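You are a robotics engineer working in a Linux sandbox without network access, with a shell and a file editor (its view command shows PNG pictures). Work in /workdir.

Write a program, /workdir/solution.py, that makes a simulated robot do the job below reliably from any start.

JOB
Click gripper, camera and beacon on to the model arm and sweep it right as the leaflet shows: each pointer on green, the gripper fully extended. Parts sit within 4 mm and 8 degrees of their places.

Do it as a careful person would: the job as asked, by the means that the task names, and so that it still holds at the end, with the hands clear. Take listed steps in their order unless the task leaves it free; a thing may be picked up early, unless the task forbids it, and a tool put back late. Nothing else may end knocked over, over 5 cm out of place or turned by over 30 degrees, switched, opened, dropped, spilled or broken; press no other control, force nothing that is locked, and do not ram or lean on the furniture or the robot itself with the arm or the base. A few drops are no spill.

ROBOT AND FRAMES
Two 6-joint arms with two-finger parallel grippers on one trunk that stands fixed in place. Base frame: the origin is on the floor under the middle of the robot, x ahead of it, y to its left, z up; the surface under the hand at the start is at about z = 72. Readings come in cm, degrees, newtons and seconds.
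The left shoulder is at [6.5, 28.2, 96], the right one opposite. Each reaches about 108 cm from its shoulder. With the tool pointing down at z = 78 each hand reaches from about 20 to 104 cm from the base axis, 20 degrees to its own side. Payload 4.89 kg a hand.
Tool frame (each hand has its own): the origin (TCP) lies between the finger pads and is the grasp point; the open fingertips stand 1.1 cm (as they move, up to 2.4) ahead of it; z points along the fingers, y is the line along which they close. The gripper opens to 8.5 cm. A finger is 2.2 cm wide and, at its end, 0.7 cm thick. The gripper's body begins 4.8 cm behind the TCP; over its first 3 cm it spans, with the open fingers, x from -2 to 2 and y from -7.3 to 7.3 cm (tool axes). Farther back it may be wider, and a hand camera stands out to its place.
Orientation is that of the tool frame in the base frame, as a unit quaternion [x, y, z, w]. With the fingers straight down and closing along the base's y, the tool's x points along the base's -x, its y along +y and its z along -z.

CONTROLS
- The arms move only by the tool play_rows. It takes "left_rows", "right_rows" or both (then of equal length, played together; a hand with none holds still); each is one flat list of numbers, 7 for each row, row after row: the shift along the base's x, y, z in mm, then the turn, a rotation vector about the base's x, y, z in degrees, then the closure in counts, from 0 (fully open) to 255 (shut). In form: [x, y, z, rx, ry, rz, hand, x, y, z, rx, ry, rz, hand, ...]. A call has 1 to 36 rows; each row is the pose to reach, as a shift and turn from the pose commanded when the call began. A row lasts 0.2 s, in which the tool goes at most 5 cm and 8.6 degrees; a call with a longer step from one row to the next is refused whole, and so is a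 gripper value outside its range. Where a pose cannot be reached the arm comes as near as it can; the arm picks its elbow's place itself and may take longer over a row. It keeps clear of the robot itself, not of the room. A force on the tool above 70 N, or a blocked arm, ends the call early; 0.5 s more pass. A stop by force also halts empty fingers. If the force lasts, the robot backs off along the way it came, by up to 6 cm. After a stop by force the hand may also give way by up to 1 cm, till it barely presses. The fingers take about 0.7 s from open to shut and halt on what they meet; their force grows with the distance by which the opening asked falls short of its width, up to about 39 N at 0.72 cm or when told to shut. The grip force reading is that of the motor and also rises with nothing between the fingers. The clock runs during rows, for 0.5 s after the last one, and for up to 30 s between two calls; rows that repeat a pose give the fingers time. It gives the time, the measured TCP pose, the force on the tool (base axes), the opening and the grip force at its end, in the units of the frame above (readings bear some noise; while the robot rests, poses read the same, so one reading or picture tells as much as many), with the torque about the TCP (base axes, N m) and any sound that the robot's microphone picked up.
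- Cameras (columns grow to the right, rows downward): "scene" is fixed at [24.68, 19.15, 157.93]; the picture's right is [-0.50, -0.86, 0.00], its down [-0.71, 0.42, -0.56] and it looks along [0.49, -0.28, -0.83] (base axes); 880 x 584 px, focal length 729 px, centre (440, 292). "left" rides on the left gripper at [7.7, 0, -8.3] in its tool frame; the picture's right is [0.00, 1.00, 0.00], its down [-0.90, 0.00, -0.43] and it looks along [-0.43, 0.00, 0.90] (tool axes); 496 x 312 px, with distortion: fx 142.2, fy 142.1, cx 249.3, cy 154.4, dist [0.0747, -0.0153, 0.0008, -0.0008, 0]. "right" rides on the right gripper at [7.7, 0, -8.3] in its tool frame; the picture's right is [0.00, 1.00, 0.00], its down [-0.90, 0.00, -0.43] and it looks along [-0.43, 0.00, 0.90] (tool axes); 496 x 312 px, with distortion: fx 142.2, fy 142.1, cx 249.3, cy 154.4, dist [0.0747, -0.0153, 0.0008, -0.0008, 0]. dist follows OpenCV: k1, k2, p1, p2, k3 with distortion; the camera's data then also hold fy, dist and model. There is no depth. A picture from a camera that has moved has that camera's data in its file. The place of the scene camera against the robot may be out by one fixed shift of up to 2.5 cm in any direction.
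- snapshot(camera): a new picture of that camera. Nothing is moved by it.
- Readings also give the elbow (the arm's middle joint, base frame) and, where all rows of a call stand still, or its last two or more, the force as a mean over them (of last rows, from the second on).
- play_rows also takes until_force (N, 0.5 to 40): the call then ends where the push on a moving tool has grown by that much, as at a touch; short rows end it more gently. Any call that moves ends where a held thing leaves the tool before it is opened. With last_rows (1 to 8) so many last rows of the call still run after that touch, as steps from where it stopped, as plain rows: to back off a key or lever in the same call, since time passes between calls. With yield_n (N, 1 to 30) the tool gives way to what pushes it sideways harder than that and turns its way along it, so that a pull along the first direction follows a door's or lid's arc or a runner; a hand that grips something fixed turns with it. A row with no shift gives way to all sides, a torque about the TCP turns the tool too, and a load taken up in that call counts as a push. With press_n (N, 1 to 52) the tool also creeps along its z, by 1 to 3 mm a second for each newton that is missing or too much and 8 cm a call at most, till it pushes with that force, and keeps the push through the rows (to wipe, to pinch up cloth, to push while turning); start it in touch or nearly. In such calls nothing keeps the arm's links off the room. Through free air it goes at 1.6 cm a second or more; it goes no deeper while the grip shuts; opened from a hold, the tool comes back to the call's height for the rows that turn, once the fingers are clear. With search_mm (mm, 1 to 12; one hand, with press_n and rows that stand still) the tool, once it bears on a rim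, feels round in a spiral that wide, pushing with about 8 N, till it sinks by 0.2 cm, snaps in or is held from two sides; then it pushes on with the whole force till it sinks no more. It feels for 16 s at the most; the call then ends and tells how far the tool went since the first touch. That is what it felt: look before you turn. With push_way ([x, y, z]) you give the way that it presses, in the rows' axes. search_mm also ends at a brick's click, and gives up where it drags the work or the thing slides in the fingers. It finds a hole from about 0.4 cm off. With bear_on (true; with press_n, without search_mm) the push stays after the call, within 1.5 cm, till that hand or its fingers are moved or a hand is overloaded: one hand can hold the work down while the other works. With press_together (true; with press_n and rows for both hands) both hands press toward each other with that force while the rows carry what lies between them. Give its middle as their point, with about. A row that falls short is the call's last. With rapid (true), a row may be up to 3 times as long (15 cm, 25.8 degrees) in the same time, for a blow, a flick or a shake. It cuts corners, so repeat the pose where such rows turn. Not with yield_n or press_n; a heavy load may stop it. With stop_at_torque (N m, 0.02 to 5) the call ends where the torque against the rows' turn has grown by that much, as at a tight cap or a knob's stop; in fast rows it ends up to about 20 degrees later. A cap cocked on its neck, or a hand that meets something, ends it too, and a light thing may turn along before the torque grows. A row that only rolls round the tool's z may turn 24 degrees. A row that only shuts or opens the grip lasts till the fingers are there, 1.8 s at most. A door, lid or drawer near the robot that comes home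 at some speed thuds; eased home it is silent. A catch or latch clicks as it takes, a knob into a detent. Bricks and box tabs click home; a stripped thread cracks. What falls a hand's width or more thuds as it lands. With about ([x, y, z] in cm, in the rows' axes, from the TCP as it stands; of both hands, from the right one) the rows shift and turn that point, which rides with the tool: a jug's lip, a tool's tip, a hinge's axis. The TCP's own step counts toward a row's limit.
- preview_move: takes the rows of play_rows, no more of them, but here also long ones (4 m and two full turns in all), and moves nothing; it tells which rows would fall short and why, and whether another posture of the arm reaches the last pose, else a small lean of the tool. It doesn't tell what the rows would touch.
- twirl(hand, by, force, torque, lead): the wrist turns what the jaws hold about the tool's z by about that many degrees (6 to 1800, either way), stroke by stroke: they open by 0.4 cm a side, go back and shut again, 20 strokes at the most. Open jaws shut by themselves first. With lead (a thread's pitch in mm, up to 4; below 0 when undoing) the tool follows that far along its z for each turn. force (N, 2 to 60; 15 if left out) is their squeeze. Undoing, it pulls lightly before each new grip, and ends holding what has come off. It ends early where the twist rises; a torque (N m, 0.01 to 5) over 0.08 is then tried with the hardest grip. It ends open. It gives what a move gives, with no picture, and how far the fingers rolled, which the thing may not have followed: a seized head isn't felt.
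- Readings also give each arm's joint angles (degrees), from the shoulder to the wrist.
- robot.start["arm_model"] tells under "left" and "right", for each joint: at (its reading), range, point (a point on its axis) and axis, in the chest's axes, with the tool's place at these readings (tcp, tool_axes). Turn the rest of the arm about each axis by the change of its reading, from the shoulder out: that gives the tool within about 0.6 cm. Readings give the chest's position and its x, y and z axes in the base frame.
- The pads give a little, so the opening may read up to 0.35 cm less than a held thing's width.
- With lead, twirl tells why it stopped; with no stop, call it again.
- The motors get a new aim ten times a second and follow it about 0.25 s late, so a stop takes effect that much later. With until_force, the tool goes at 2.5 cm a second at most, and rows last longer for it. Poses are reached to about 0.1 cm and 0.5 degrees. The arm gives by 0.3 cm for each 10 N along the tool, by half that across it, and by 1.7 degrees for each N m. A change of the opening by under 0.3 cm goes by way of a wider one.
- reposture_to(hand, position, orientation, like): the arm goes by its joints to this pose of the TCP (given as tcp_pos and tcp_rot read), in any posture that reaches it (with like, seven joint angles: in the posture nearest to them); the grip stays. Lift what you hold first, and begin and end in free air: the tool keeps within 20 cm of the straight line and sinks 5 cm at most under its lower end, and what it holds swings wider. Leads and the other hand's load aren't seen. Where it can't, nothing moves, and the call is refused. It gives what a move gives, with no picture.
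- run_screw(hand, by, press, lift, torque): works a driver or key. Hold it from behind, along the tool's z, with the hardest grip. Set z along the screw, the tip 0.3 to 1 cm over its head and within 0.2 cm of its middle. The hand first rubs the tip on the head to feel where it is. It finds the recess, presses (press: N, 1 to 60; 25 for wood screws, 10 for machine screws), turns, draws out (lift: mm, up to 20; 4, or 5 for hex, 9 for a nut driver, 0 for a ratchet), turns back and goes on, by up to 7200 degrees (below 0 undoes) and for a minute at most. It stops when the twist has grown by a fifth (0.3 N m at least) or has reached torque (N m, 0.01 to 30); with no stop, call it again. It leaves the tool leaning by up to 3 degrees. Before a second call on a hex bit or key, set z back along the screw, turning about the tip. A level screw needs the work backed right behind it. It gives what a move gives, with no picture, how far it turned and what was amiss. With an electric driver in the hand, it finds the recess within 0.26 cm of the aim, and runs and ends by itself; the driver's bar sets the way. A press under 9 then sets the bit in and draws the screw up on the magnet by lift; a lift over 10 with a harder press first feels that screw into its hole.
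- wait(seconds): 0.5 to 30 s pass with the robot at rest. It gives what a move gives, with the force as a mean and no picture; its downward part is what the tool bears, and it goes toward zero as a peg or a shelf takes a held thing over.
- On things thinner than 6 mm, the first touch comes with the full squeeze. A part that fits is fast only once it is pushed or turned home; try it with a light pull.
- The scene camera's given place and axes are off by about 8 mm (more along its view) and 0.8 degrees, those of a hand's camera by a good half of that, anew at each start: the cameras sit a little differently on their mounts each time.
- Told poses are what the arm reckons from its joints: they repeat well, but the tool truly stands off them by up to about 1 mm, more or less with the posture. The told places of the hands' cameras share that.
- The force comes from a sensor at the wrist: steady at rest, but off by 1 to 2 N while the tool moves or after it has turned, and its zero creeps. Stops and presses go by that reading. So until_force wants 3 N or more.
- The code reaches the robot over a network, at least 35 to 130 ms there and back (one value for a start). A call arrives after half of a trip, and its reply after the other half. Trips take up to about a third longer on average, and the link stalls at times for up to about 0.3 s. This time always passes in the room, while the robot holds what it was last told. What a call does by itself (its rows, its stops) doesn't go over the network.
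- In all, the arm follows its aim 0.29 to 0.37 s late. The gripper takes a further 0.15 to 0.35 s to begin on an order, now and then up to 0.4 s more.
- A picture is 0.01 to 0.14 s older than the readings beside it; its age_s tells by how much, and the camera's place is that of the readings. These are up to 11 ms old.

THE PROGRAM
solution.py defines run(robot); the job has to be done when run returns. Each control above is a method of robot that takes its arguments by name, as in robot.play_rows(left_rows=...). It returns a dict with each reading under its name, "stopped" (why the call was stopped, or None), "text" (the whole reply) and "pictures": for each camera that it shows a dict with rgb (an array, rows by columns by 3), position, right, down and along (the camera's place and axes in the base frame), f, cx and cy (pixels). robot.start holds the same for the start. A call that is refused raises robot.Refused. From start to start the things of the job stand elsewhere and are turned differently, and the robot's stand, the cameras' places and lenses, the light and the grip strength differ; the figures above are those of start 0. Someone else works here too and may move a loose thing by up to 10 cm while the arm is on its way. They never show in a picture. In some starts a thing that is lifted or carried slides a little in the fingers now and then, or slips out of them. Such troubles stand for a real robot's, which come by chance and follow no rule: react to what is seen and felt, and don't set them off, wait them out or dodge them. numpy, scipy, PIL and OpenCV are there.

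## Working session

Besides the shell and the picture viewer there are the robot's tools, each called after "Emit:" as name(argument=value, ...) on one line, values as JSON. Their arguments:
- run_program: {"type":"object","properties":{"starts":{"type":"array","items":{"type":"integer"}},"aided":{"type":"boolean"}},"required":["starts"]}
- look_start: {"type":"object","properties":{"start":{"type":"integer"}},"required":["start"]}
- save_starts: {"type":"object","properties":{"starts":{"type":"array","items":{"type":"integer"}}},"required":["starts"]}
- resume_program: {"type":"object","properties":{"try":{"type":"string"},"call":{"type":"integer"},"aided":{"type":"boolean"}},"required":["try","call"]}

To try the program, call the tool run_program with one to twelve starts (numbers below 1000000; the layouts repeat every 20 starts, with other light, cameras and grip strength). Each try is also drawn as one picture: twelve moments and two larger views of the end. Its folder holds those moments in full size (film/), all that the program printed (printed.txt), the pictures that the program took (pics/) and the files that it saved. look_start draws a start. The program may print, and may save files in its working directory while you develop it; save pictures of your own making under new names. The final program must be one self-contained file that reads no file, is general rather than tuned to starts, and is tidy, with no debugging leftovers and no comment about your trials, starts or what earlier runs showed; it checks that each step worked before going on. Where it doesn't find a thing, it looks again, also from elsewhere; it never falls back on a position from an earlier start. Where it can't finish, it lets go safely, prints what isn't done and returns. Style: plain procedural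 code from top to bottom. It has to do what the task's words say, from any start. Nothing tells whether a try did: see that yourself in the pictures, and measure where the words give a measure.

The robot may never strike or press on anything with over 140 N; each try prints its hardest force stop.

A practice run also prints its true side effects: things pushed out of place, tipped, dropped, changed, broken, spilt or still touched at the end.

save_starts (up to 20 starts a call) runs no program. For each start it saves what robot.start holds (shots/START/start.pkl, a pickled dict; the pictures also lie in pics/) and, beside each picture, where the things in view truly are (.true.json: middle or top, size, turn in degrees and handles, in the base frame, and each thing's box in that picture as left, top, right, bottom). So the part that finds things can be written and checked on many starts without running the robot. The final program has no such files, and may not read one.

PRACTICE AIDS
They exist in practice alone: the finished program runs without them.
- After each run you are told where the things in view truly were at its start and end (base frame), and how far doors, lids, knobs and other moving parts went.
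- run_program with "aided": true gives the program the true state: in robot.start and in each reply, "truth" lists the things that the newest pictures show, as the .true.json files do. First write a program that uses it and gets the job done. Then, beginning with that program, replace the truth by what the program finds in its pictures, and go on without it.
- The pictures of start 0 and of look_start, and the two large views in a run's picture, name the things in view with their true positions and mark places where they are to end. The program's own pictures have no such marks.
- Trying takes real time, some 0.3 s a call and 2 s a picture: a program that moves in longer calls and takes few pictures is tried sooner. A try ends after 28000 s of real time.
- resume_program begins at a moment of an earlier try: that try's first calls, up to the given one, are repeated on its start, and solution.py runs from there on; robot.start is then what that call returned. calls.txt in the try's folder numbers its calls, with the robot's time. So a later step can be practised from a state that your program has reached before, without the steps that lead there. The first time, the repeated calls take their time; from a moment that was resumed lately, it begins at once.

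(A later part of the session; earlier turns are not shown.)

View /workdir/w/leaf0.png

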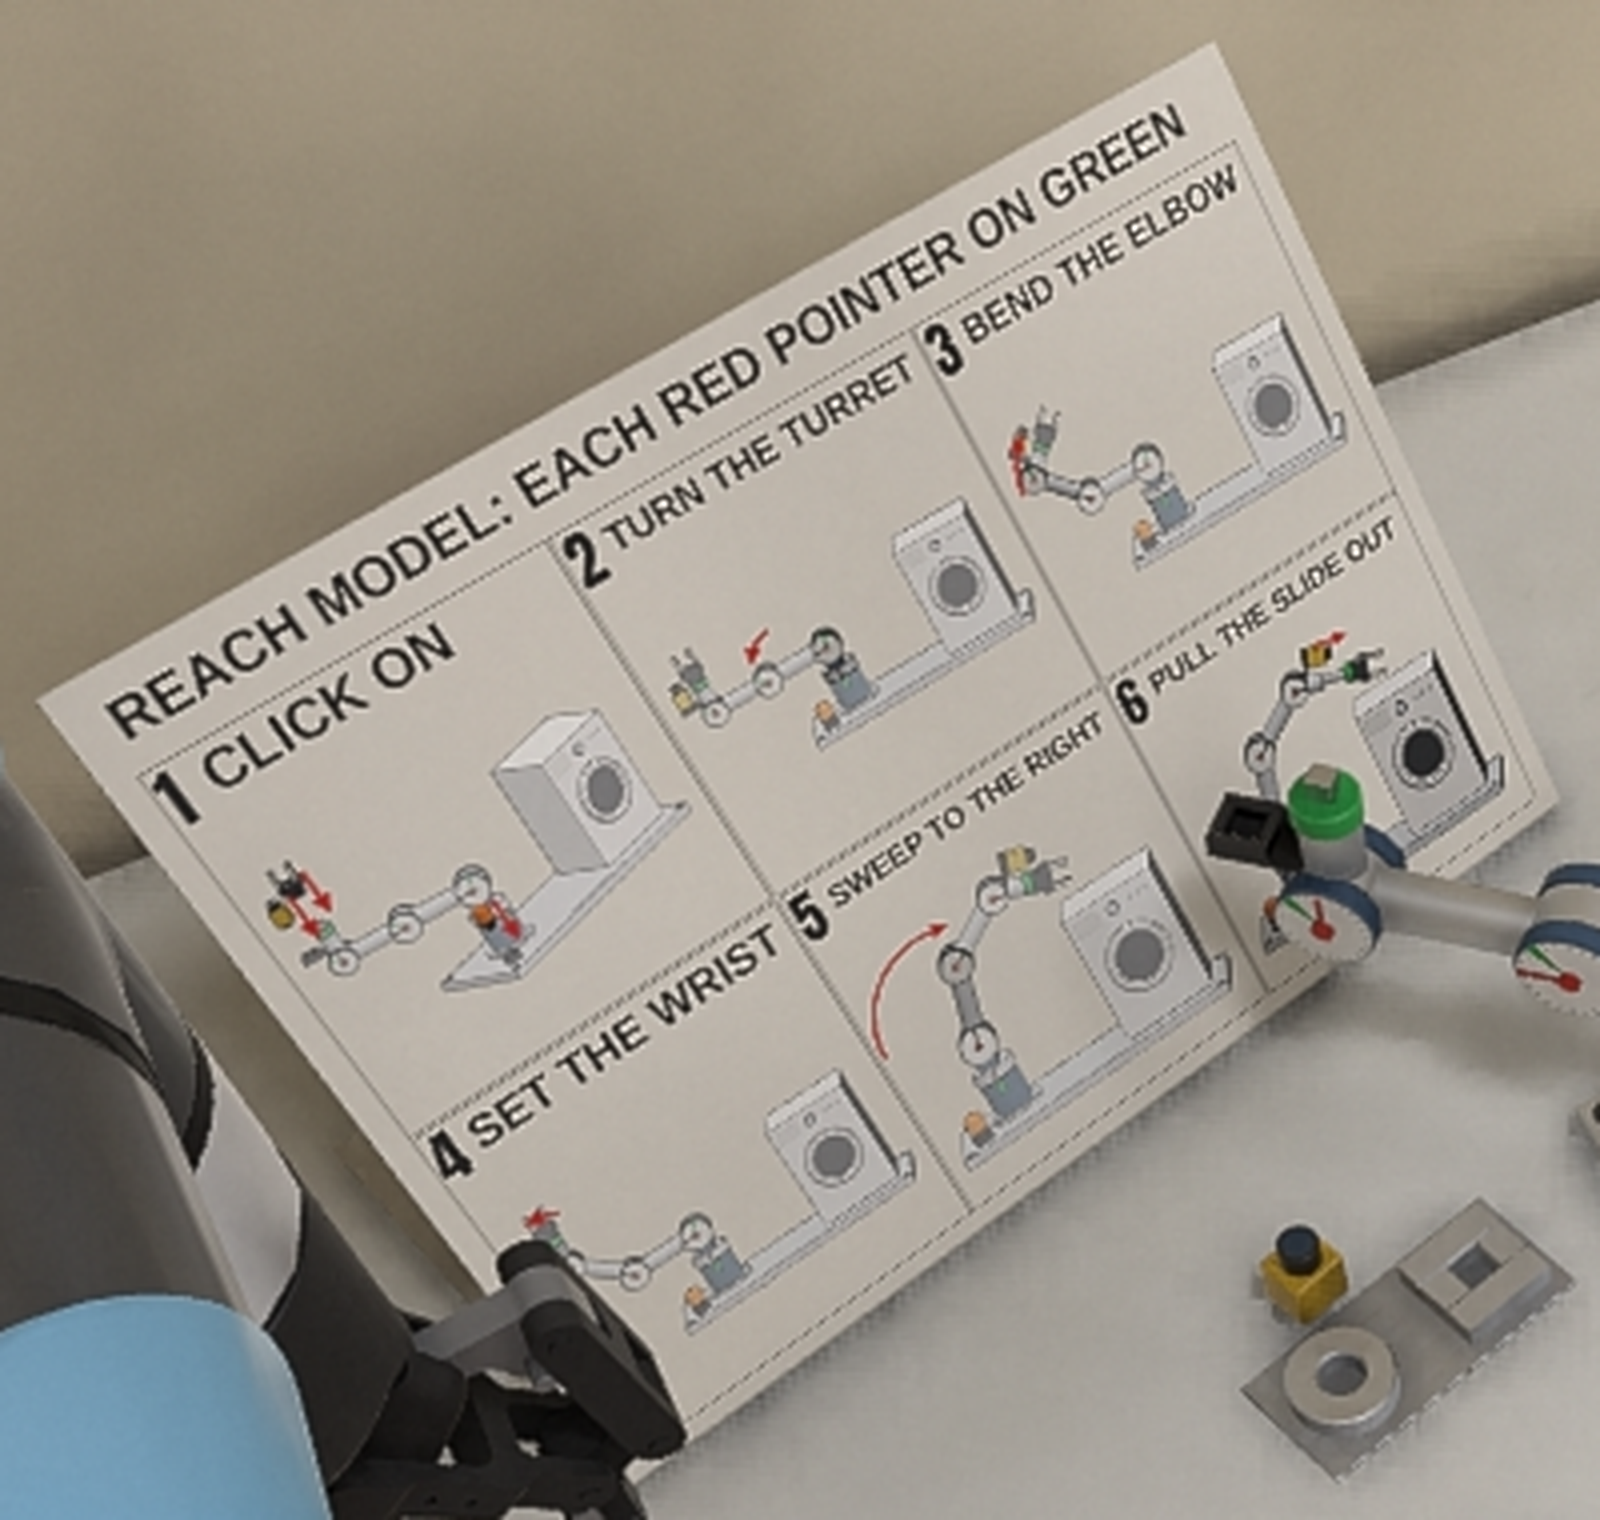

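View /workdir/w/model0.png

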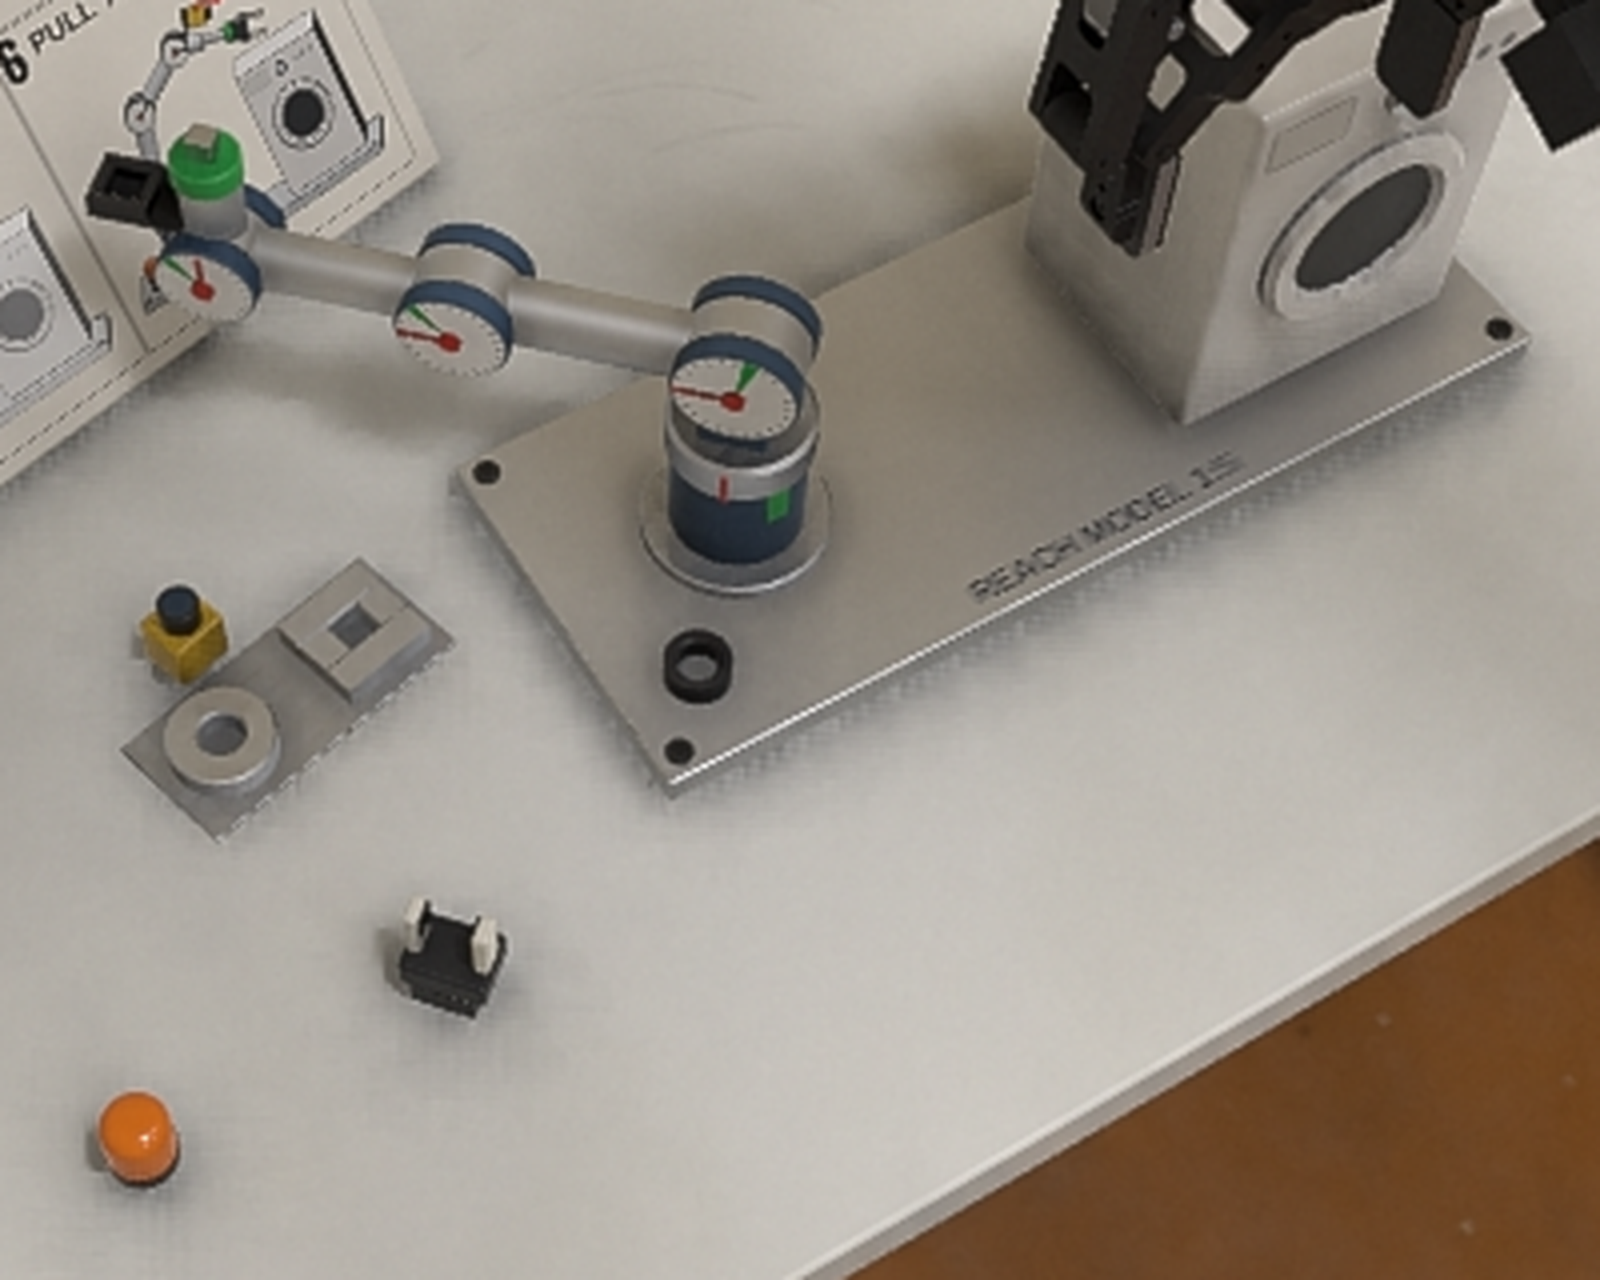

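```bash
cd /workdir; python3 -c "
from PIL import Image
for g in range(4):
    W=Image.new('RGB',(880*2,584*3))
    for i in range(5):
        s=g*5+i
        W.paste(Image.open(f'shots/{s}/pics/000_scene.png'),((i%2)*880,(i//2)*584))
    W.save(f'w/all{g}.png')
import json,pickle
for s in range(20):
    T={}
    for c in ['scene','left','right']:
        for t in json.load(open(f'shots/{s}/pics/000_{c}.true.json'))['things']: T[t['name']]=t
    st=pickle.load(open(f'shots/{s}/start.pkl','rb'))
    print(s, 'L',st['left_tcp_pos'],'R',st['right_tcp_pos'],'cam',st['pictures']['scene']['position'],st['pictures']['scene']['f'],st['chest position'])
    for n,t in T.items():
        print('    ',n,{k:v for k,v in t.items() if k not in('name','box','moves')})
" > w/truth.txt; head -150 w/truth.txt | cut -c1-190
```

```text
0 L [64.18, 30.78, 98.16] R [59.45, -20.5, 102.14] cam [ 24.68  19.15 157.93] 729.4 [-0.01, 0.02, 96.01]
     beacon {'centre': [61.7, 14.3, 73.9], 'size': [2.3, 2.3, 3.8], 'yaw': -30.0, 'tilt': 0, 'foot_top_z': [72.0, 75.8]}
     model gripper {'centre': [62.5, 3.1, 74.2], 'size': [2.2, 3.0, 4.4], 'yaw': -49.0, 'tilt': 0, 'foot_top_z': [72.0, 76.4]}
     model camera {'centre': [77.6, 5.2, 73.9], 'size': [2.2, 2.0, 3.8], 'yaw': 107.0, 'tilt': 0, 'foot_top_z': [72.0, 75.8]}
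     turret {'centre': [72.5, -13.7, 81.0], 'axis': [0.0, 0.0, 1.0], 'pivot': [72.5, -13.7, 78.0], 'now': -45.0, 'shut_open': [-45.0, 0.0]}
     upper arm {'centre': [77.8, -8.4, 82.5], 'axis': [0.71, -0.71, 0.0], 'pivot': [72.5, -13.7, 82.5], 'now': -90.0, 'shut_open': [-90.0, 45.0]}
     slide {'centre': [85.2, -1.0, 86.9], 'axis': [0.0, 0.0, 1.0], 'now': -0.0, 'shut_open': [0.0, 3.0]}
     forearm {'centre': [84.0, -2.2, 82.5], 'axis': [0.71, -0.71, 0.0], 'pivot': [79.2, -7.0, 82.5], 'now': -0.0, 'shut_open': [0.0, 110.0]}
     wrist {'centre': [85.8, -0.4, 84.7], 'axis': [0.71, -0.71, 0.0], 'pivot': [85.2, -1.0, 82.5], 'now': 90.0, 'shut_open': [-30.0, 90.0]}
     parts block {'centre': [74.6, 2.9, 72.6], 'size': [11.0, 5.0, 1.2], 'yaw': -75.0, 'tilt': 0, 'foot_top_z': [72.0, 73.2]}
     arm leaflet {'centre': [96.9, 9.8, 85.3], 'size': [42.0, 19.3, 26.5], 'yaw': -75.0, 'tilt': 0, 'foot_top_z': [72.0, 98.5]}
1 L [51.34, 39.71, 102.84] R [67.85, -13.11, 98.54] cam [ 56.21  59.73 158.17] 757.0 [-0.0, -0.01, 96.01]
     beacon {'centre': [76.1, 21.6, 73.9], 'size': [2.3, 2.3, 3.8], 'yaw': 85.0, 'tilt': 0, 'foot_top_z': [72.0, 75.8]}
     model gripper {'centre': [63.3, 12.9, 74.2], 'size': [2.2, 3.0, 4.4], 'yaw': 27.0, 'tilt': 0, 'foot_top_z': [72.0, 76.4]}
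     model camera {'centre': [71.2, 26.0, 73.9], 'size': [2.2, 2.0, 3.8], 'yaw': -16.0, 'tilt': 0, 'foot_top_z': [72.0, 75.8]}
     turret {'centre': [67.5, 1.3, 81.0], 'axis': [0.0, 0.0, 1.0], 'pivot': [67.5, 1.3, 78.0], 'now': -45.0, 'shut_open': [-45.0, 0.0]}
     upper arm {'centre': [72.8, 6.6, 82.5], 'axis': [0.71, -0.71, 0.0], 'pivot': [67.5, 1.3, 82.5], 'now': -90.0, 'shut_open': [-90.0, 45.0]}
     slide {'centre': [80.2, 14.0, 86.9], 'axis': [0.0, 0.0, 1.0], 'now': -0.0, 'shut_open': [0.0, 3.0]}
     forearm {'centre': [79.0, 12.8, 82.5], 'axis': [0.71, -0.71, 0.0], 'pivot': [74.2, 8.0, 82.5], 'now': -0.0, 'shut_open': [0.0, 110.0]}
     wrist {'centre': [80.8, 14.6, 84.7], 'axis': [0.71, -0.71, 0.0], 'pivot': [80.2, 14.0, 82.5], 'now': 90.0, 'shut_open': [-30.0, 90.0]}
     parts block {'centre': [63.5, 27.3, 72.6], 'size': [11.0, 5.0, 1.2], 'yaw': -90.0, 'tilt': 0, 'foot_top_z': [72.0, 73.2]}
2 L [58.64, 33.96, 108.5] R [68.11, -19.95, 101.28] cam [ -9.28 112.14 173.95] 802.3 [0.0, -0.01, 96.01]
     beacon {'centre': [76.1, 17.7, 73.9], 'size': [2.3, 2.3, 3.8], 'yaw': -165.0, 'tilt': 0, 'foot_top_z': [72.0, 75.8]}
     model gripper {'centre': [83.4, 10.4, 74.2], 'size': [2.2, 3.0, 4.4], 'yaw': 97.0, 'tilt': 0, 'foot_top_z': [72.0, 76.4]}
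     model camera {'centre': [64.8, 10.6, 73.9], 'size': [2.2, 2.0, 3.8], 'yaw': 53.0, 'tilt': 0, 'foot_top_z': [72.0, 75.8]}
     turret {'centre': [77.5, -3.7, 81.0], 'axis': [0.0, 0.0, 1.0], 'pivot': [77.5, -3.7, 78.0], 'now': -45.0, 'shut_open': [-45.0, 0.0]}
     upper arm {'centre': [82.8, 1.6, 82.5], 'axis': [0.71, -0.71, 0.0], 'pivot': [77.5, -3.7, 82.5], 'now': -90.0, 'shut_open': [-90.0, 45.0]}
     slide {'centre': [90.2, 9.0, 86.9], 'axis': [0.0, 0.0, 1.0], 'now': -0.0, 'shut_open': [0.0, 3.0]}
     forearm {'centre': [89.0, 7.8, 82.5], 'axis': [0.71, -0.71, 0.0], 'pivot': [84.2, 3.0, 82.5], 'now': -0.0, 'shut_open': [0.0, 110.0]}
     parts block {'centre': [62.7, 17.1, 72.6], 'size': [11.0, 5.0, 1.2], 'yaw': -87.0, 'tilt': 0, 'foot_top_z': [72.0, 73.2]}
     wrist {'centre': [90.8, 9.6, 84.7], 'axis': [0.71, -0.71, 0.0], 'pivot': [90.2, 9.0, 82.5], 'now': 90.0, 'shut_open': [-30.0, 90.0]}
3 L [67.67, 27.57, 99.25] R [67.21, -26.61, 99.23] cam [ 67.71 -70.57 140.74] 634.9 [-0.01, -0.01, 96.0]
     beacon {'centre': [77.3, 15.2, 73.9], 'size': [2.3, 2.3, 3.8], 'yaw': -132.0, 'tilt': 0, 'foot_top_z': [72.0, 75.8]}
     model gripper {'centre': [62.9, -0.3, 74.2], 'size': [2.2, 3.0, 4.4], 'yaw': 5.0, 'tilt': 0, 'foot_top_z': [72.0, 76.4]}
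     model camera {'centre': [74.3, 10.2, 73.9], 'size': [2.2, 2.0, 3.8], 'yaw': -150.0, 'tilt': 0, 'foot_top_z': [72.0, 75.8]}
     turret {'centre': [72.5, -13.7, 81.0], 'axis': [0.0, 0.0, 1.0], 'pivot': [72.5, -13.7, 78.0], 'now': -45.0, 'shut_open': [-45.0, 0.0]}
     upper arm {'centre': [77.8, -8.4, 82.5], 'axis': [0.71, -0.71, 0.0], 'pivot': [72.5, -13.7, 82.5], 'now': -90.0, 'shut_open': [-90.0, 45.0]}
     parts block {'centre': [68.5, 12.3, 72.6], 'size': [11.0, 5.0, 1.2], 'yaw': -90.0, 'tilt': 0, 'foot_top_z': [72.0, 73.2]}
     slide {'centre': [85.2, -1.0, 86.9], 'axis': [0.0, 0.0, 1.0], 'now': -0.0, 'shut_open': [0.0, 3.0]}
     forearm {'centre': [84.0, -2.2, 82.5], 'axis': [0.71, -0.71, 0.0], 'pivot': [79.2, -7.0, 82.5], 'now': -0.0, 'shut_open': [0.0, 110.0]}
     wrist {'centre': [85.8, -0.4, 84.7], 'axis': [0.71, -0.71, 0.0], 'pivot': [85.2, -1.0, 82.5], 'now': 90.0, 'shut_open': [-30.0, 90.0]}
     arm leaflet {'centre': [96.6, 10.7, 85.3], 'size': [42.0, 19.3, 26.5], 'yaw': -73.0, 'tilt': 0, 'foot_top_z': [72.0, 98.5]}
4 L [56.58, 20.27, 107.96] R [50.91, -23.38, 107.91] cam [ 45.83 -61.2  150.85] 649.0 [-0.02, 0.0, 96.01]
     beacon {'centre': [70.3, 19.6, 74.1], 'size': [2.3, 2.3, 3.8], 'yaw': -115.0, 'tilt': 0, 'foot_top_z': [72.2, 76.0]}
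     model gripper {'centre': [68.7, -0.7, 74.2], 'size': [2.2, 3.0, 4.4], 'yaw': 49.0, 'tilt': 0, 'foot_top_z': [72.0, 76.4]}
     model camera {'centre': [75.0, 7.4, 73.9], 'size': [2.2, 2.0, 3.8], 'yaw': -88.0, 'tilt': 0, 'foot_top_z': [72.0, 75.8]}
     turret {'centre': [72.5, -13.7, 81.0], 'axis': [0.0, 0.0, 1.0], 'pivot': [72.5, -13.7, 78.0], 'now': -45.0, 'shut_open': [-45.0, 0.0]}
     parts block {'centre': [69.0, 16.9, 72.6], 'size': [11.0, 5.0, 1.2], 'yaw': -115.0, 'tilt': 0, 'foot_top_z': [72.0, 73.2]}
     upper arm {'centre': [77.8, -8.4, 82.5], 'axis': [0.71, -0.71, 0.0], 'pivot': [72.5, -13.7, 82.5], 'now': -90.0, 'shut_open': [-90.0, 45.0]}
     slide {'centre': [85.2, -1.0, 86.9], 'axis': [0.0, 0.0, 1.0], 'now': -0.0, 'shut_open': [0.0, 3.0]}
     wrist {'centre': [85.8, -0.4, 84.7], 'axis': [0.71, -0.71, 0.0], 'pivot': [85.2, -1.0, 82.5], 'now': 90.0, 'shut_open': [-30.0, 90.0]}
     forearm {'centre': [84.0, -2.2, 82.5], 'axis': [0.71, -0.71, 0.0], 'pivot': [79.2, -7.0, 82.5], 'now': -0.0, 'shut_open': [0.0, 110.0]}
5 L [60.76, 27.76, 108.61] R [53.63, -16.03, 98.74] cam [ 39.59  70.7  148.93] 786.1 [-0.01, -0.0, 96.01]
     beacon {'centre': [66.3, 26.3, 73.9], 'size': [2.3, 2.3, 3.8], 'yaw': 91.0, 'tilt': 0, 'foot_top_z': [72.0, 75.8]}
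     model gripper {'centre': [61.1, -4.0, 74.2], 'size': [2.2, 3.0, 4.4], 'yaw': 44.0, 'tilt': 0, 'foot_top_z': [72.0, 76.4]}
     model camera {'centre': [75.2, 7.9, 73.9], 'size': [2.2, 2.0, 3.8], 'yaw': -95.0, 'tilt': 0, 'foot_top_z': [72.0, 75.8]}
     turret {'centre': [77.5, -3.7, 81.0], 'axis': [0.0, 0.0, 1.0], 'pivot': [77.5, -3.7, 78.0], 'now': -45.0, 'shut_open': [-45.0, 0.0]}
     upper arm {'centre': [82.8, 1.6, 82.5], 'axis': [0.71, -0.71, 0.0], 'pivot': [77.5, -3.7, 82.5], 'now': -90.0, 'shut_open': [-90.0, 45.0]}
     parts block {'centre': [73.5, 22.3, 72.6], 'size': [11.0, 5.0, 1.2], 'yaw': -90.0, 'tilt': 0, 'foot_top_z': [72.0, 73.2]}
     slide {'centre': [90.2, 9.0, 86.9], 'axis': [0.0, 0.0, 1.0], 'now': -0.0, 'shut_open': [0.0, 3.0]}
     wrist {'centre': [90.8, 9.6, 84.7], 'axis': [0.71, -0.71, 0.0], 'pivot': [90.2, 9.0, 82.5], 'now': 90.0, 'shut_open': [-30.0, 90.0]}
     forearm {'centre': [89.0, 7.8, 82.5], 'axis': [0.71, -0.71, 0.0], 'pivot': [84.2, 3.0, 82.5], 'now': -0.0, 'shut_open': [0.0, 110.0]}
6 L [53.61, 36.45, 100.23] R [55.01, -10.77, 107.5] cam [ 19.98 -85.65 165.99] 802.3 [-0.02, 0.02, 96.0]
     beacon {'centre': [91.8, 21.6, 73.9], 'size': [2.3, 2.3, 3.8], 'yaw': 26.0, 'tilt': 0, 'foot_top_z': [72.0, 75.8]}
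     model gripper {'centre': [65.5, 7.8, 74.2], 'size': [2.2, 3.0, 4.4], 'yaw': -165.0, 'tilt': 0, 'foot_top_z': [72.0, 76.4]}
     model camera {'centre': [72.5, 26.4, 73.9], 'size': [2.2, 2.0, 3.8], 'yaw': 145.0, 'tilt': 0, 'foot_top_z': [72.0, 75.8]}
     parts block {'centre': [68.5, 26.8, 72.6], 'size': [11.0, 5.0, 1.2], 'yaw': -103.0, 'tilt': 0, 'foot_top_z': [72.0, 73.2]}
     turret {'centre': [77.5, -3.7, 81.0], 'axis': [0.0, 0.0, 1.0], 'pivot': [77.5, -3.7, 78.0], 'now': -45.0, 'shut_open': [-45.0, 0.0]}
     upper arm {'centre': [82.8, 1.6, 82.5], 'axis': [0.71, -0.71, 0.0], 'pivot': [77.5, -3.7, 82.5], 'now': -90.0, 'shut_open': [-90.0, 45.0]}
7 L [59.66, 19.88, 106.99] R [55.82, -33.99, 101.75] cam [ 29.55  51.66 133.28] 802.3 [-0.02, 0.0, 96.01]
     beacon {'centre': [78.6, 12.3, 73.9], 'size': [2.3, 2.3, 3.8], 'yaw': 128.0, 'tilt': 0, 'foot_top_z': [72.0, 75.8]}
     model gripper {'centre': [71.3, -8.6, 74.2], 'size': [2.2, 3.0, 4.4], 'yaw': -149.0, 'tilt': 0, 'foot_top_z': [72.0, 76.4]}
     model camera {'centre': [67.8, 8.5, 73.9], 'size': [2.2, 2.0, 3.8], 'yaw': 66.0, 'tilt': 0, 'foot_top_z': [72.0, 75.8]}
     turret {'centre': [67.5, -18.7, 81.0], 'axis': [0.0, 0.0, 1.0], 'pivot': [67.5, -18.7, 78.0], 'now': -45.0, 'shut_open': [-45.0, 0.0]}
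     upper arm {'centre': [72.8, -13.4, 82.5], 'axis': [0.71, -0.71, 0.0], 'pivot': [67.5, -18.7, 82.5], 'now': -90.0, 'shut_open': [-90.0, 45.0]}
     parts block {'centre': [63.5, 7.3, 72.6], 'size': [11.0, 5.0, 1.2], 'yaw': -90.0, 'tilt': 0, 'foot_top_z': [72.0, 73.2]}
     slide {'centre': [80.2, -6.0, 86.9], 'axis': [0.0, 0.0, 1.0], 'now': -0.0, 'shut_open': [0.0, 3.0]}
     wrist {'centre': [80.8, -5.4, 84.7], 'axis': [0.71, -0.71, 0.0], 'pivot': [80.2, -6.0, 82.5], 'now': 90.0, 'shut_open': [-30.0, 90.0]}
     forearm {'centre': [79.0, -7.2, 82.5], 'axis': [0.71, -0.71, 0.0], 'pivot': [74.2, -12.0, 82.5], 'now': -0.0, 'shut_open': [0.0, 110.0]}
8 L [67.72, 28.61, 100.5] R [54.39, -13.51, 105.18] cam [ 21.65  62.1  135.86] 802.3 [0.01, -0.01, 96.02]
     beacon {'centre': [66.6, 30.2, 73.9], 'size': [2.3, 2.3, 3.8], 'yaw': 115.0, 'tilt': 0, 'foot_top_z': [72.0, 75.8]}
     model gripper {'centre': [60.1, -3.5, 74.2], 'size': [2.2, 3.0, 4.4], 'yaw': -148.0, 'tilt': 0, 'foot_top_z': [72.0, 76.4]}
     model camera {'centre': [63.3, 18.7, 73.9], 'size': [2.2, 2.0, 3.8], 'yaw': 44.0, 'tilt': 0, 'foot_top_z': [72.0, 75.8]}
     parts block {'centre': [68.5, 17.3, 72.6], 'size': [11.0, 5.0, 1.2], 'yaw': -90.0, 'tilt': 0, 'foot_top_z': [72.0, 73.2]}
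     turret {'centre': [72.5, -8.7, 81.0], 'axis': [0.0, 0.0, 1.0], 'pivot': [72.5, -8.7, 78.0], 'now': -45.0, 'shut_open': [-45.0, 0.0]}
     slide {'centre': [85.2, 4.0, 86.9], 'axis': [0.0, 0.0, 1.0], 'now': -0.0, 'shut_open': [0.0, 3.0]}
     wrist {'centre': [85.8, 4.6, 84.7], 'axis': [0.71, -0.71, 0.0], 'pivot': [85.2, 4.0, 82.5], 'now': 90.0, 'shut_open': [-30.0, 90.0]}
     upper arm {'centre': [77.8, -3.4, 82.5], 'axis': [0.71, -0.71, 0.0], 'pivot': [72.5, -8.7, 82.5], 'now': -90.0, 'shut_open': [-90.0, 45.0]}
     forearm {'centre': [84.0, 2.8, 82.5], 'axis': [0.71, -0.71, 0.0], 'pivot': [79.2, -2.0, 82.5], 'now': -0.0, 'shut_open': [0.0, 110.0]}
     arm leaflet {'centre': [97.5, 15.6, 85.3], 'size': [42.0, 19.3, 26.5], 'yaw': -102.0, 'tilt': 0, 'foot_top_z': [72.0, 98.5]}
9 L [70.79, 30.76, 100.55] R [57.52, -27.45, 105.12] cam [ 38.87 -77.67 183.79] 802.3 [0.0, 0.01, 96.0]
     beacon {'centre': [84.1, 8.8, 73.9], 'size': [2.3, 2.3, 3.8], 'yaw': 59.0, 'tilt': 0, 'foot_top_z': [72.0, 75.8]}
     model gripper {'centre': [62.8, 1.7, 74.2], 'size': [2.2, 3.0, 4.4], 'yaw': -14.0, 'tilt': 0, 'foot_top_z': [72.0, 76.4]}
     model camera {'centre': [75.1, 7.7, 73.9], 'size': [2.2, 2.0, 3.8], 'yaw': 153.0, 'tilt': 0, 'foot_top_z': [72.0, 75.8]}
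     turret {'centre': [72.5, -13.7, 81.0], 'axis': [0.0, 0.0, 1.0], 'pivot': [72.5, -13.7, 78.0], 'now': -45.0, 'shut_open': [-45.0, 0.0]}
     parts block {'centre': [68.5, 12.3, 72.6], 'size': [11.0, 5.0, 1.2], 'yaw': -90.0, 'tilt': 0, 'foot_top_z': [72.0, 73.2]}
     upper arm {'centre': [77.8, -8.4, 82.5], 'axis': [0.71, -0.71, 0.0], 'pivot': [72.5, -13.7, 82.5], 'now': -90.0, 'shut_open': [-90.0, 45.0]}
     slide {'centre': [85.2, -1.0, 86.9], 'axis': [0.0, 0.0, 1.0], 'now': -0.0, 'shut_open': [0.0, 3.0]}
     wrist {'centre': [85.8, -0.4, 84.7], 'axis': [0.71, -0.71, 0.0], 'pivot': [85.2, -1.0, 82.5], 'now': 90.0, 'shut_open': [-30.0, 90.0]}
     forearm {'centre': [84.0, -2.2, 82.5], 'axis': [0.71, -0.71, 0.0], 'pivot': [79.2, -7.0, 82.5], 'now': -0.0, 'shut_open': [0.0, 110.0]}
     arm leaflet {'centre': [103.2, 11.6, 85.3], 'size': [42.0, 19.3, 26.5], 'yaw': -84.0, 'tilt': 0, 'foot_top_z': [72.0, 98.5]}
10 L [70.17, 38.9, 98.3] R [54.68, -12.42, 101.8] cam [ 46.42 -66.59 132.88] 712.8 [0.01, 0.0, 96.0]
     beacon {'centre': [69.0, 31.0, 73.9], 'size': [2.3, 2.3, 3.8], 'yaw': -3.0, 'tilt': 0, 'foot_top_z': [72.0, 75.8]}
     model gripper {'centre': [75.4, 7.7, 74.2], 'size': [2.2, 3.0, 4.4], 'yaw': -113.0, 'tilt': 0, 'foot_top_z': [72.0, 76.4]}
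     model camera {'centre': [80.7, 15.0, 73.9], 'size': [2.2, 2.0, 3.8], 'yaw': 124.0, 'tilt': 0, 'foot_top_z': [72.0, 75.8]}
     parts block {'centre': [73.5, 22.3, 72.6], 'size': [11.0, 5.0, 1.2], 'yaw': -90.0, 'tilt': 0, 'foot_top_z': [72.0, 73.2]}
     turret {'centre': [77.5, -3.7, 81.0], 'axis': [0.0, 0.0, 1.0], 'pivot': [77.5, -3.7, 78.0], 'now': -45.0, 'shut_open': [-45.0, 0.0]}
     upper arm {'centre': [82.8, 1.6, 82.5], 'axis': [0.71, -0.71, 0.0], 'pivot': [77.5, -3.7, 82.5], 'now': -90.0, 'shut_open': [-90.0, 45.0]}
     slide {'centre': [90.2, 9.0, 86.9], 'axis': [0.0, 0.0, 1.0], 'now': -0.0, 'shut_open': [0.0, 3.0]}
     wrist {'centre': [90.8, 9.6, 84.7], 'axis': [0.71, -0.71, 0.0], 'pivot': [90.2, 9.0, 82.5], 'now': 90.0, 'shut_open': [-30.0, 90.0]}
     forearm {'centre': [89.0, 7.8, 82.5], 'axis': [0.71, -0.71, 0.0], 'pivot': [84.2, 3.0, 82.5], 'now': -0.0, 'shut_open': [0.0, 110.0]}
     arm leaflet {'centre': [107.6, 23.0, 85.3], 'size': [42.0, 19.3, 26.5], 'yaw': -80.0, 'tilt': 0, 'foot_top_z': [72.0, 98.5]}
11 L [54.75, 12.02, 102.69] R [63.17, -28.03, 104.68] cam [ 28.29 -81.89 138.13] 797.7 [0.01, -0.01, 96.0]
     beacon {'centre': [76.2, 19.7, 73.9], 'size': [2.3, 2.3, 3.8], 'yaw': -144.0, 'tilt': 0, 'foot_top_z': [72.0, 75.8]}
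     model gripper {'centre': [56.0, -16.0, 74.2], 'size': [2.2, 3.0, 4.4], 'yaw': -1.0, 'tilt': 0, 'foot_top_z': [72.0, 76.4]}
     model camera {'centre': [67.4, -1.5, 73.9], 'size': [2.2, 2.0, 3.8], 'yaw': 104.0, 'tilt': 0, 'foot_top_z': [72.0, 75.8]}
     turret {'centre': [72.5, -18.7, 81.0], 'axis': [0.0, 0.0, 1.0], 'pivot': [72.5, -18.7, 78.0], 'now': -45.0, 'shut_open': [-45.0, 0.0]}
     upper arm {'centre': [77.8, -13.4, 82.5], 'axis': [0.71, -0.71, 0.0], 'pivot': [72.5, -18.7, 82.5], 'now': -90.0, 'shut_open': [-90.0, 45.0]}
     parts block {'centre': [69.6, 4.9, 72.6], 'size': [11.0, 5.0, 1.2], 'yaw': -82.0, 'tilt': 0, 'foot_top_z': [72.0, 73.2]}
     slide {'centre': [85.2, -6.0, 86.9], 'axis': [0.0, 0.0, 1.0], 'now': -0.0, 'shut_open': [0.0, 3.0]}
     forearm {'centre': [84.0, -7.2, 82.5], 'axis': [0.71, -0.71, 0.0], 'pivot': [79.2, -12.0, 82.5], 'now': -0.0, 'shut_open': [0.0, 110.0]}
     wrist {'centre': [85.8, -5.4, 84.7], 'axis': [0.71, -0.71, 0.0], 'pivot': [85.2, -6.0, 82.5], 'now': 90.0, 'shut_open': [-30.0, 90.0]}
12 L [46.23, 43.15, 100.85] R [55.62, -6.82, 108.21] cam [ 67.74 -58.99 143.21] 664.6 [-0.01, 0.0, 95.99]
     beacon {'centre': [60.3, 31.2, 73.9], 'size': [2.3, 2.3, 3.8], 'yaw': 144.0, 'tilt': 0, 'foot_top_z': [72.0, 75.8]}
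     model gripper {'centre': [56.5, 19.2, 74.2], 'size': [2.2, 3.0, 4.4], 'yaw': -156.0, 'tilt': 0, 'foot_top_z': [72.0, 76.4]}
     model camera {'centre': [61.3, 24.1, 73.9], 'size': [2.2, 2.0, 3.8], 'yaw': -157.0, 'tilt': 0, 'foot_top_z': [72.0, 75.8]}
     turret {'centre': [72.5, 1.3, 81.0], 'axis': [0.0, 0.0, 1.0], 'pivot': [72.5, 1.3, 78.0], 'now': -45.0, 'shut_open': [-45.0, 0.0]}
     upper arm {'centre': [77.8, 6.6, 82.5], 'axis': [0.71, -0.71, 0.0], 'pivot': [72.5, 1.3, 82.5], 'now': -90.0, 'shut_open': [-90.0, 45.0]}
     parts block {'centre': [68.5, 27.3, 72.6], 'size': [11.0, 5.0, 1.2], 'yaw': -90.0, 'tilt': 0, 'foot_top_z': [72.0, 73.2]}
     slide {'centre': [85.2, 14.0, 86.9], 'axis': [0.0, 0.0, 1.0], 'now': -0.0, 'shut_open': [0.0, 3.0]}
     forearm {'centre': [84.0, 12.8, 82.5], 'axis': [0.71, -0.71, 0.0], 'pivot': [79.2, 8.0, 82.5], 'now': -0.0, 'shut_open': [0.0, 110.0]}
     wrist {'centre': [85.8, 14.6, 84.7], 'axis': [0.71, -0.71, 0.0], 'pivot': [85.2, 14.0, 82.5], 'now': 90.0, 'shut_open': [-30.0, 90.0]}
13 L [50.15, 35.48, 104.52] R [52.89, -18.58, 107.92] cam [ 55.86  65.67 153.09] 801.8 [-0.0, -0.0, 95.99]
     beacon {'centre': [83.1, 29.2, 73.9], 'size': [2.3, 2.3, 3.8], 'yaw': -36.0, 'tilt': 0, 'foot_top_z': [72.0, 75.8]}
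     model gripper {'centre': [60.6, 2.2, 74.2], 'size': [2.2, 3.0, 4.4], 'yaw': 97.0, 'tilt': 0, 'foot_top_z': [72.0, 76.4]}
     model camera {'centre': [78.5, 19.9, 73.9], 'size': [2.2, 2.0, 3.8], 'yaw': -79.0, 'tilt': 0, 'foot_top_z': [72.0, 75.8]}
     parts block {'centre': [73.5, 27.3, 72.6], 'size': [11.0, 5.0, 1.2], 'yaw': -90.0, 'tilt': 0, 'foot_top_z': [72.0, 73.2]}
     turret {'centre': [77.5, 1.3, 81.0], 'axis': [0.0, 0.0, 1.0], 'pivot': [77.5, 1.3, 78.0], 'now': -45.0, 'shut_open': [-45.0, 0.0]}
14 L [54.53, 28.34, 101.78] R [58.66, -14.49, 102.48] cam [ 36.66   6.17 170.93] 655.8 [0.01, -0.0, 95.99]
     beacon {'centre': [53.5, 21.9, 73.9], 'size': [2.3, 2.3, 3.8], 'yaw': 48.0, 'tilt': 0, 'foot_top_z': [72.0, 75.8]}
     model gripper {'centre': [59.9, 9.6, 74.2], 'size': [2.2, 3.0, 4.4], 'yaw': -139.0, 'tilt': 0, 'foot_top_z': [72.0, 76.4]}
     model camera {'centre': [73.0, 13.2, 73.9], 'size': [2.2, 2.0, 3.8], 'yaw': -20.0, 'tilt': 0, 'foot_top_z': [72.0, 75.8]}
     turret {'centre': [72.5, -3.7, 81.0], 'axis': [0.0, 0.0, 1.0], 'pivot': [72.5, -3.7, 78.0], 'now': -45.0, 'shut_open': [-45.0, 0.0]}
     upper arm {'centre': [77.8, 1.6, 82.5], 'axis': [0.71, -0.71, 0.0], 'pivot': [72.5, -3.7, 82.5], 'now': -90.0, 'shut_open': [-90.0, 45.0]}
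     parts block {'centre': [72.6, 19.3, 72.6], 'size': [11.0, 5.0, 1.2], 'yaw': -121.0, 'tilt': 0, 'foot_top_z': [72.0, 73.2]}
     slide {'centre': [85.2, 9.0, 86.9], 'axis': [0.0, 0.0, 1.0], 'now': -0.0, 'shut_open': [0.0, 3.0]}
     forearm {'centre': [84.0, 7.8, 82.5], 'axis': [0.71, -0.71, 0.0], 'pivot': [79.2, 3.0, 82.5], 'now': -0.0, 'shut_open': [0.0, 110.0]}
     wrist {'centre': [85.8, 9.6, 84.7], 'axis': [0.71, -0.71, 0.0], 'pivot': [85.2, 9.0, 82.5], 'now': 90.0, 'shut_open': [-30.0, 90.0]}
15 L [67.56, 23.5, 99.51] R [62.94, -29.14, 105.73] cam [ 14.69 -73.21 132.47] 802.3 [-0.01, 0.0, 95.98]
     beacon {'centre': [72.0, 14.0, 73.9], 'size': [2.3, 2.3, 3.8], 'yaw': -20.0, 'tilt': 0, 'foot_top_z': [72.0, 75.8]}
```

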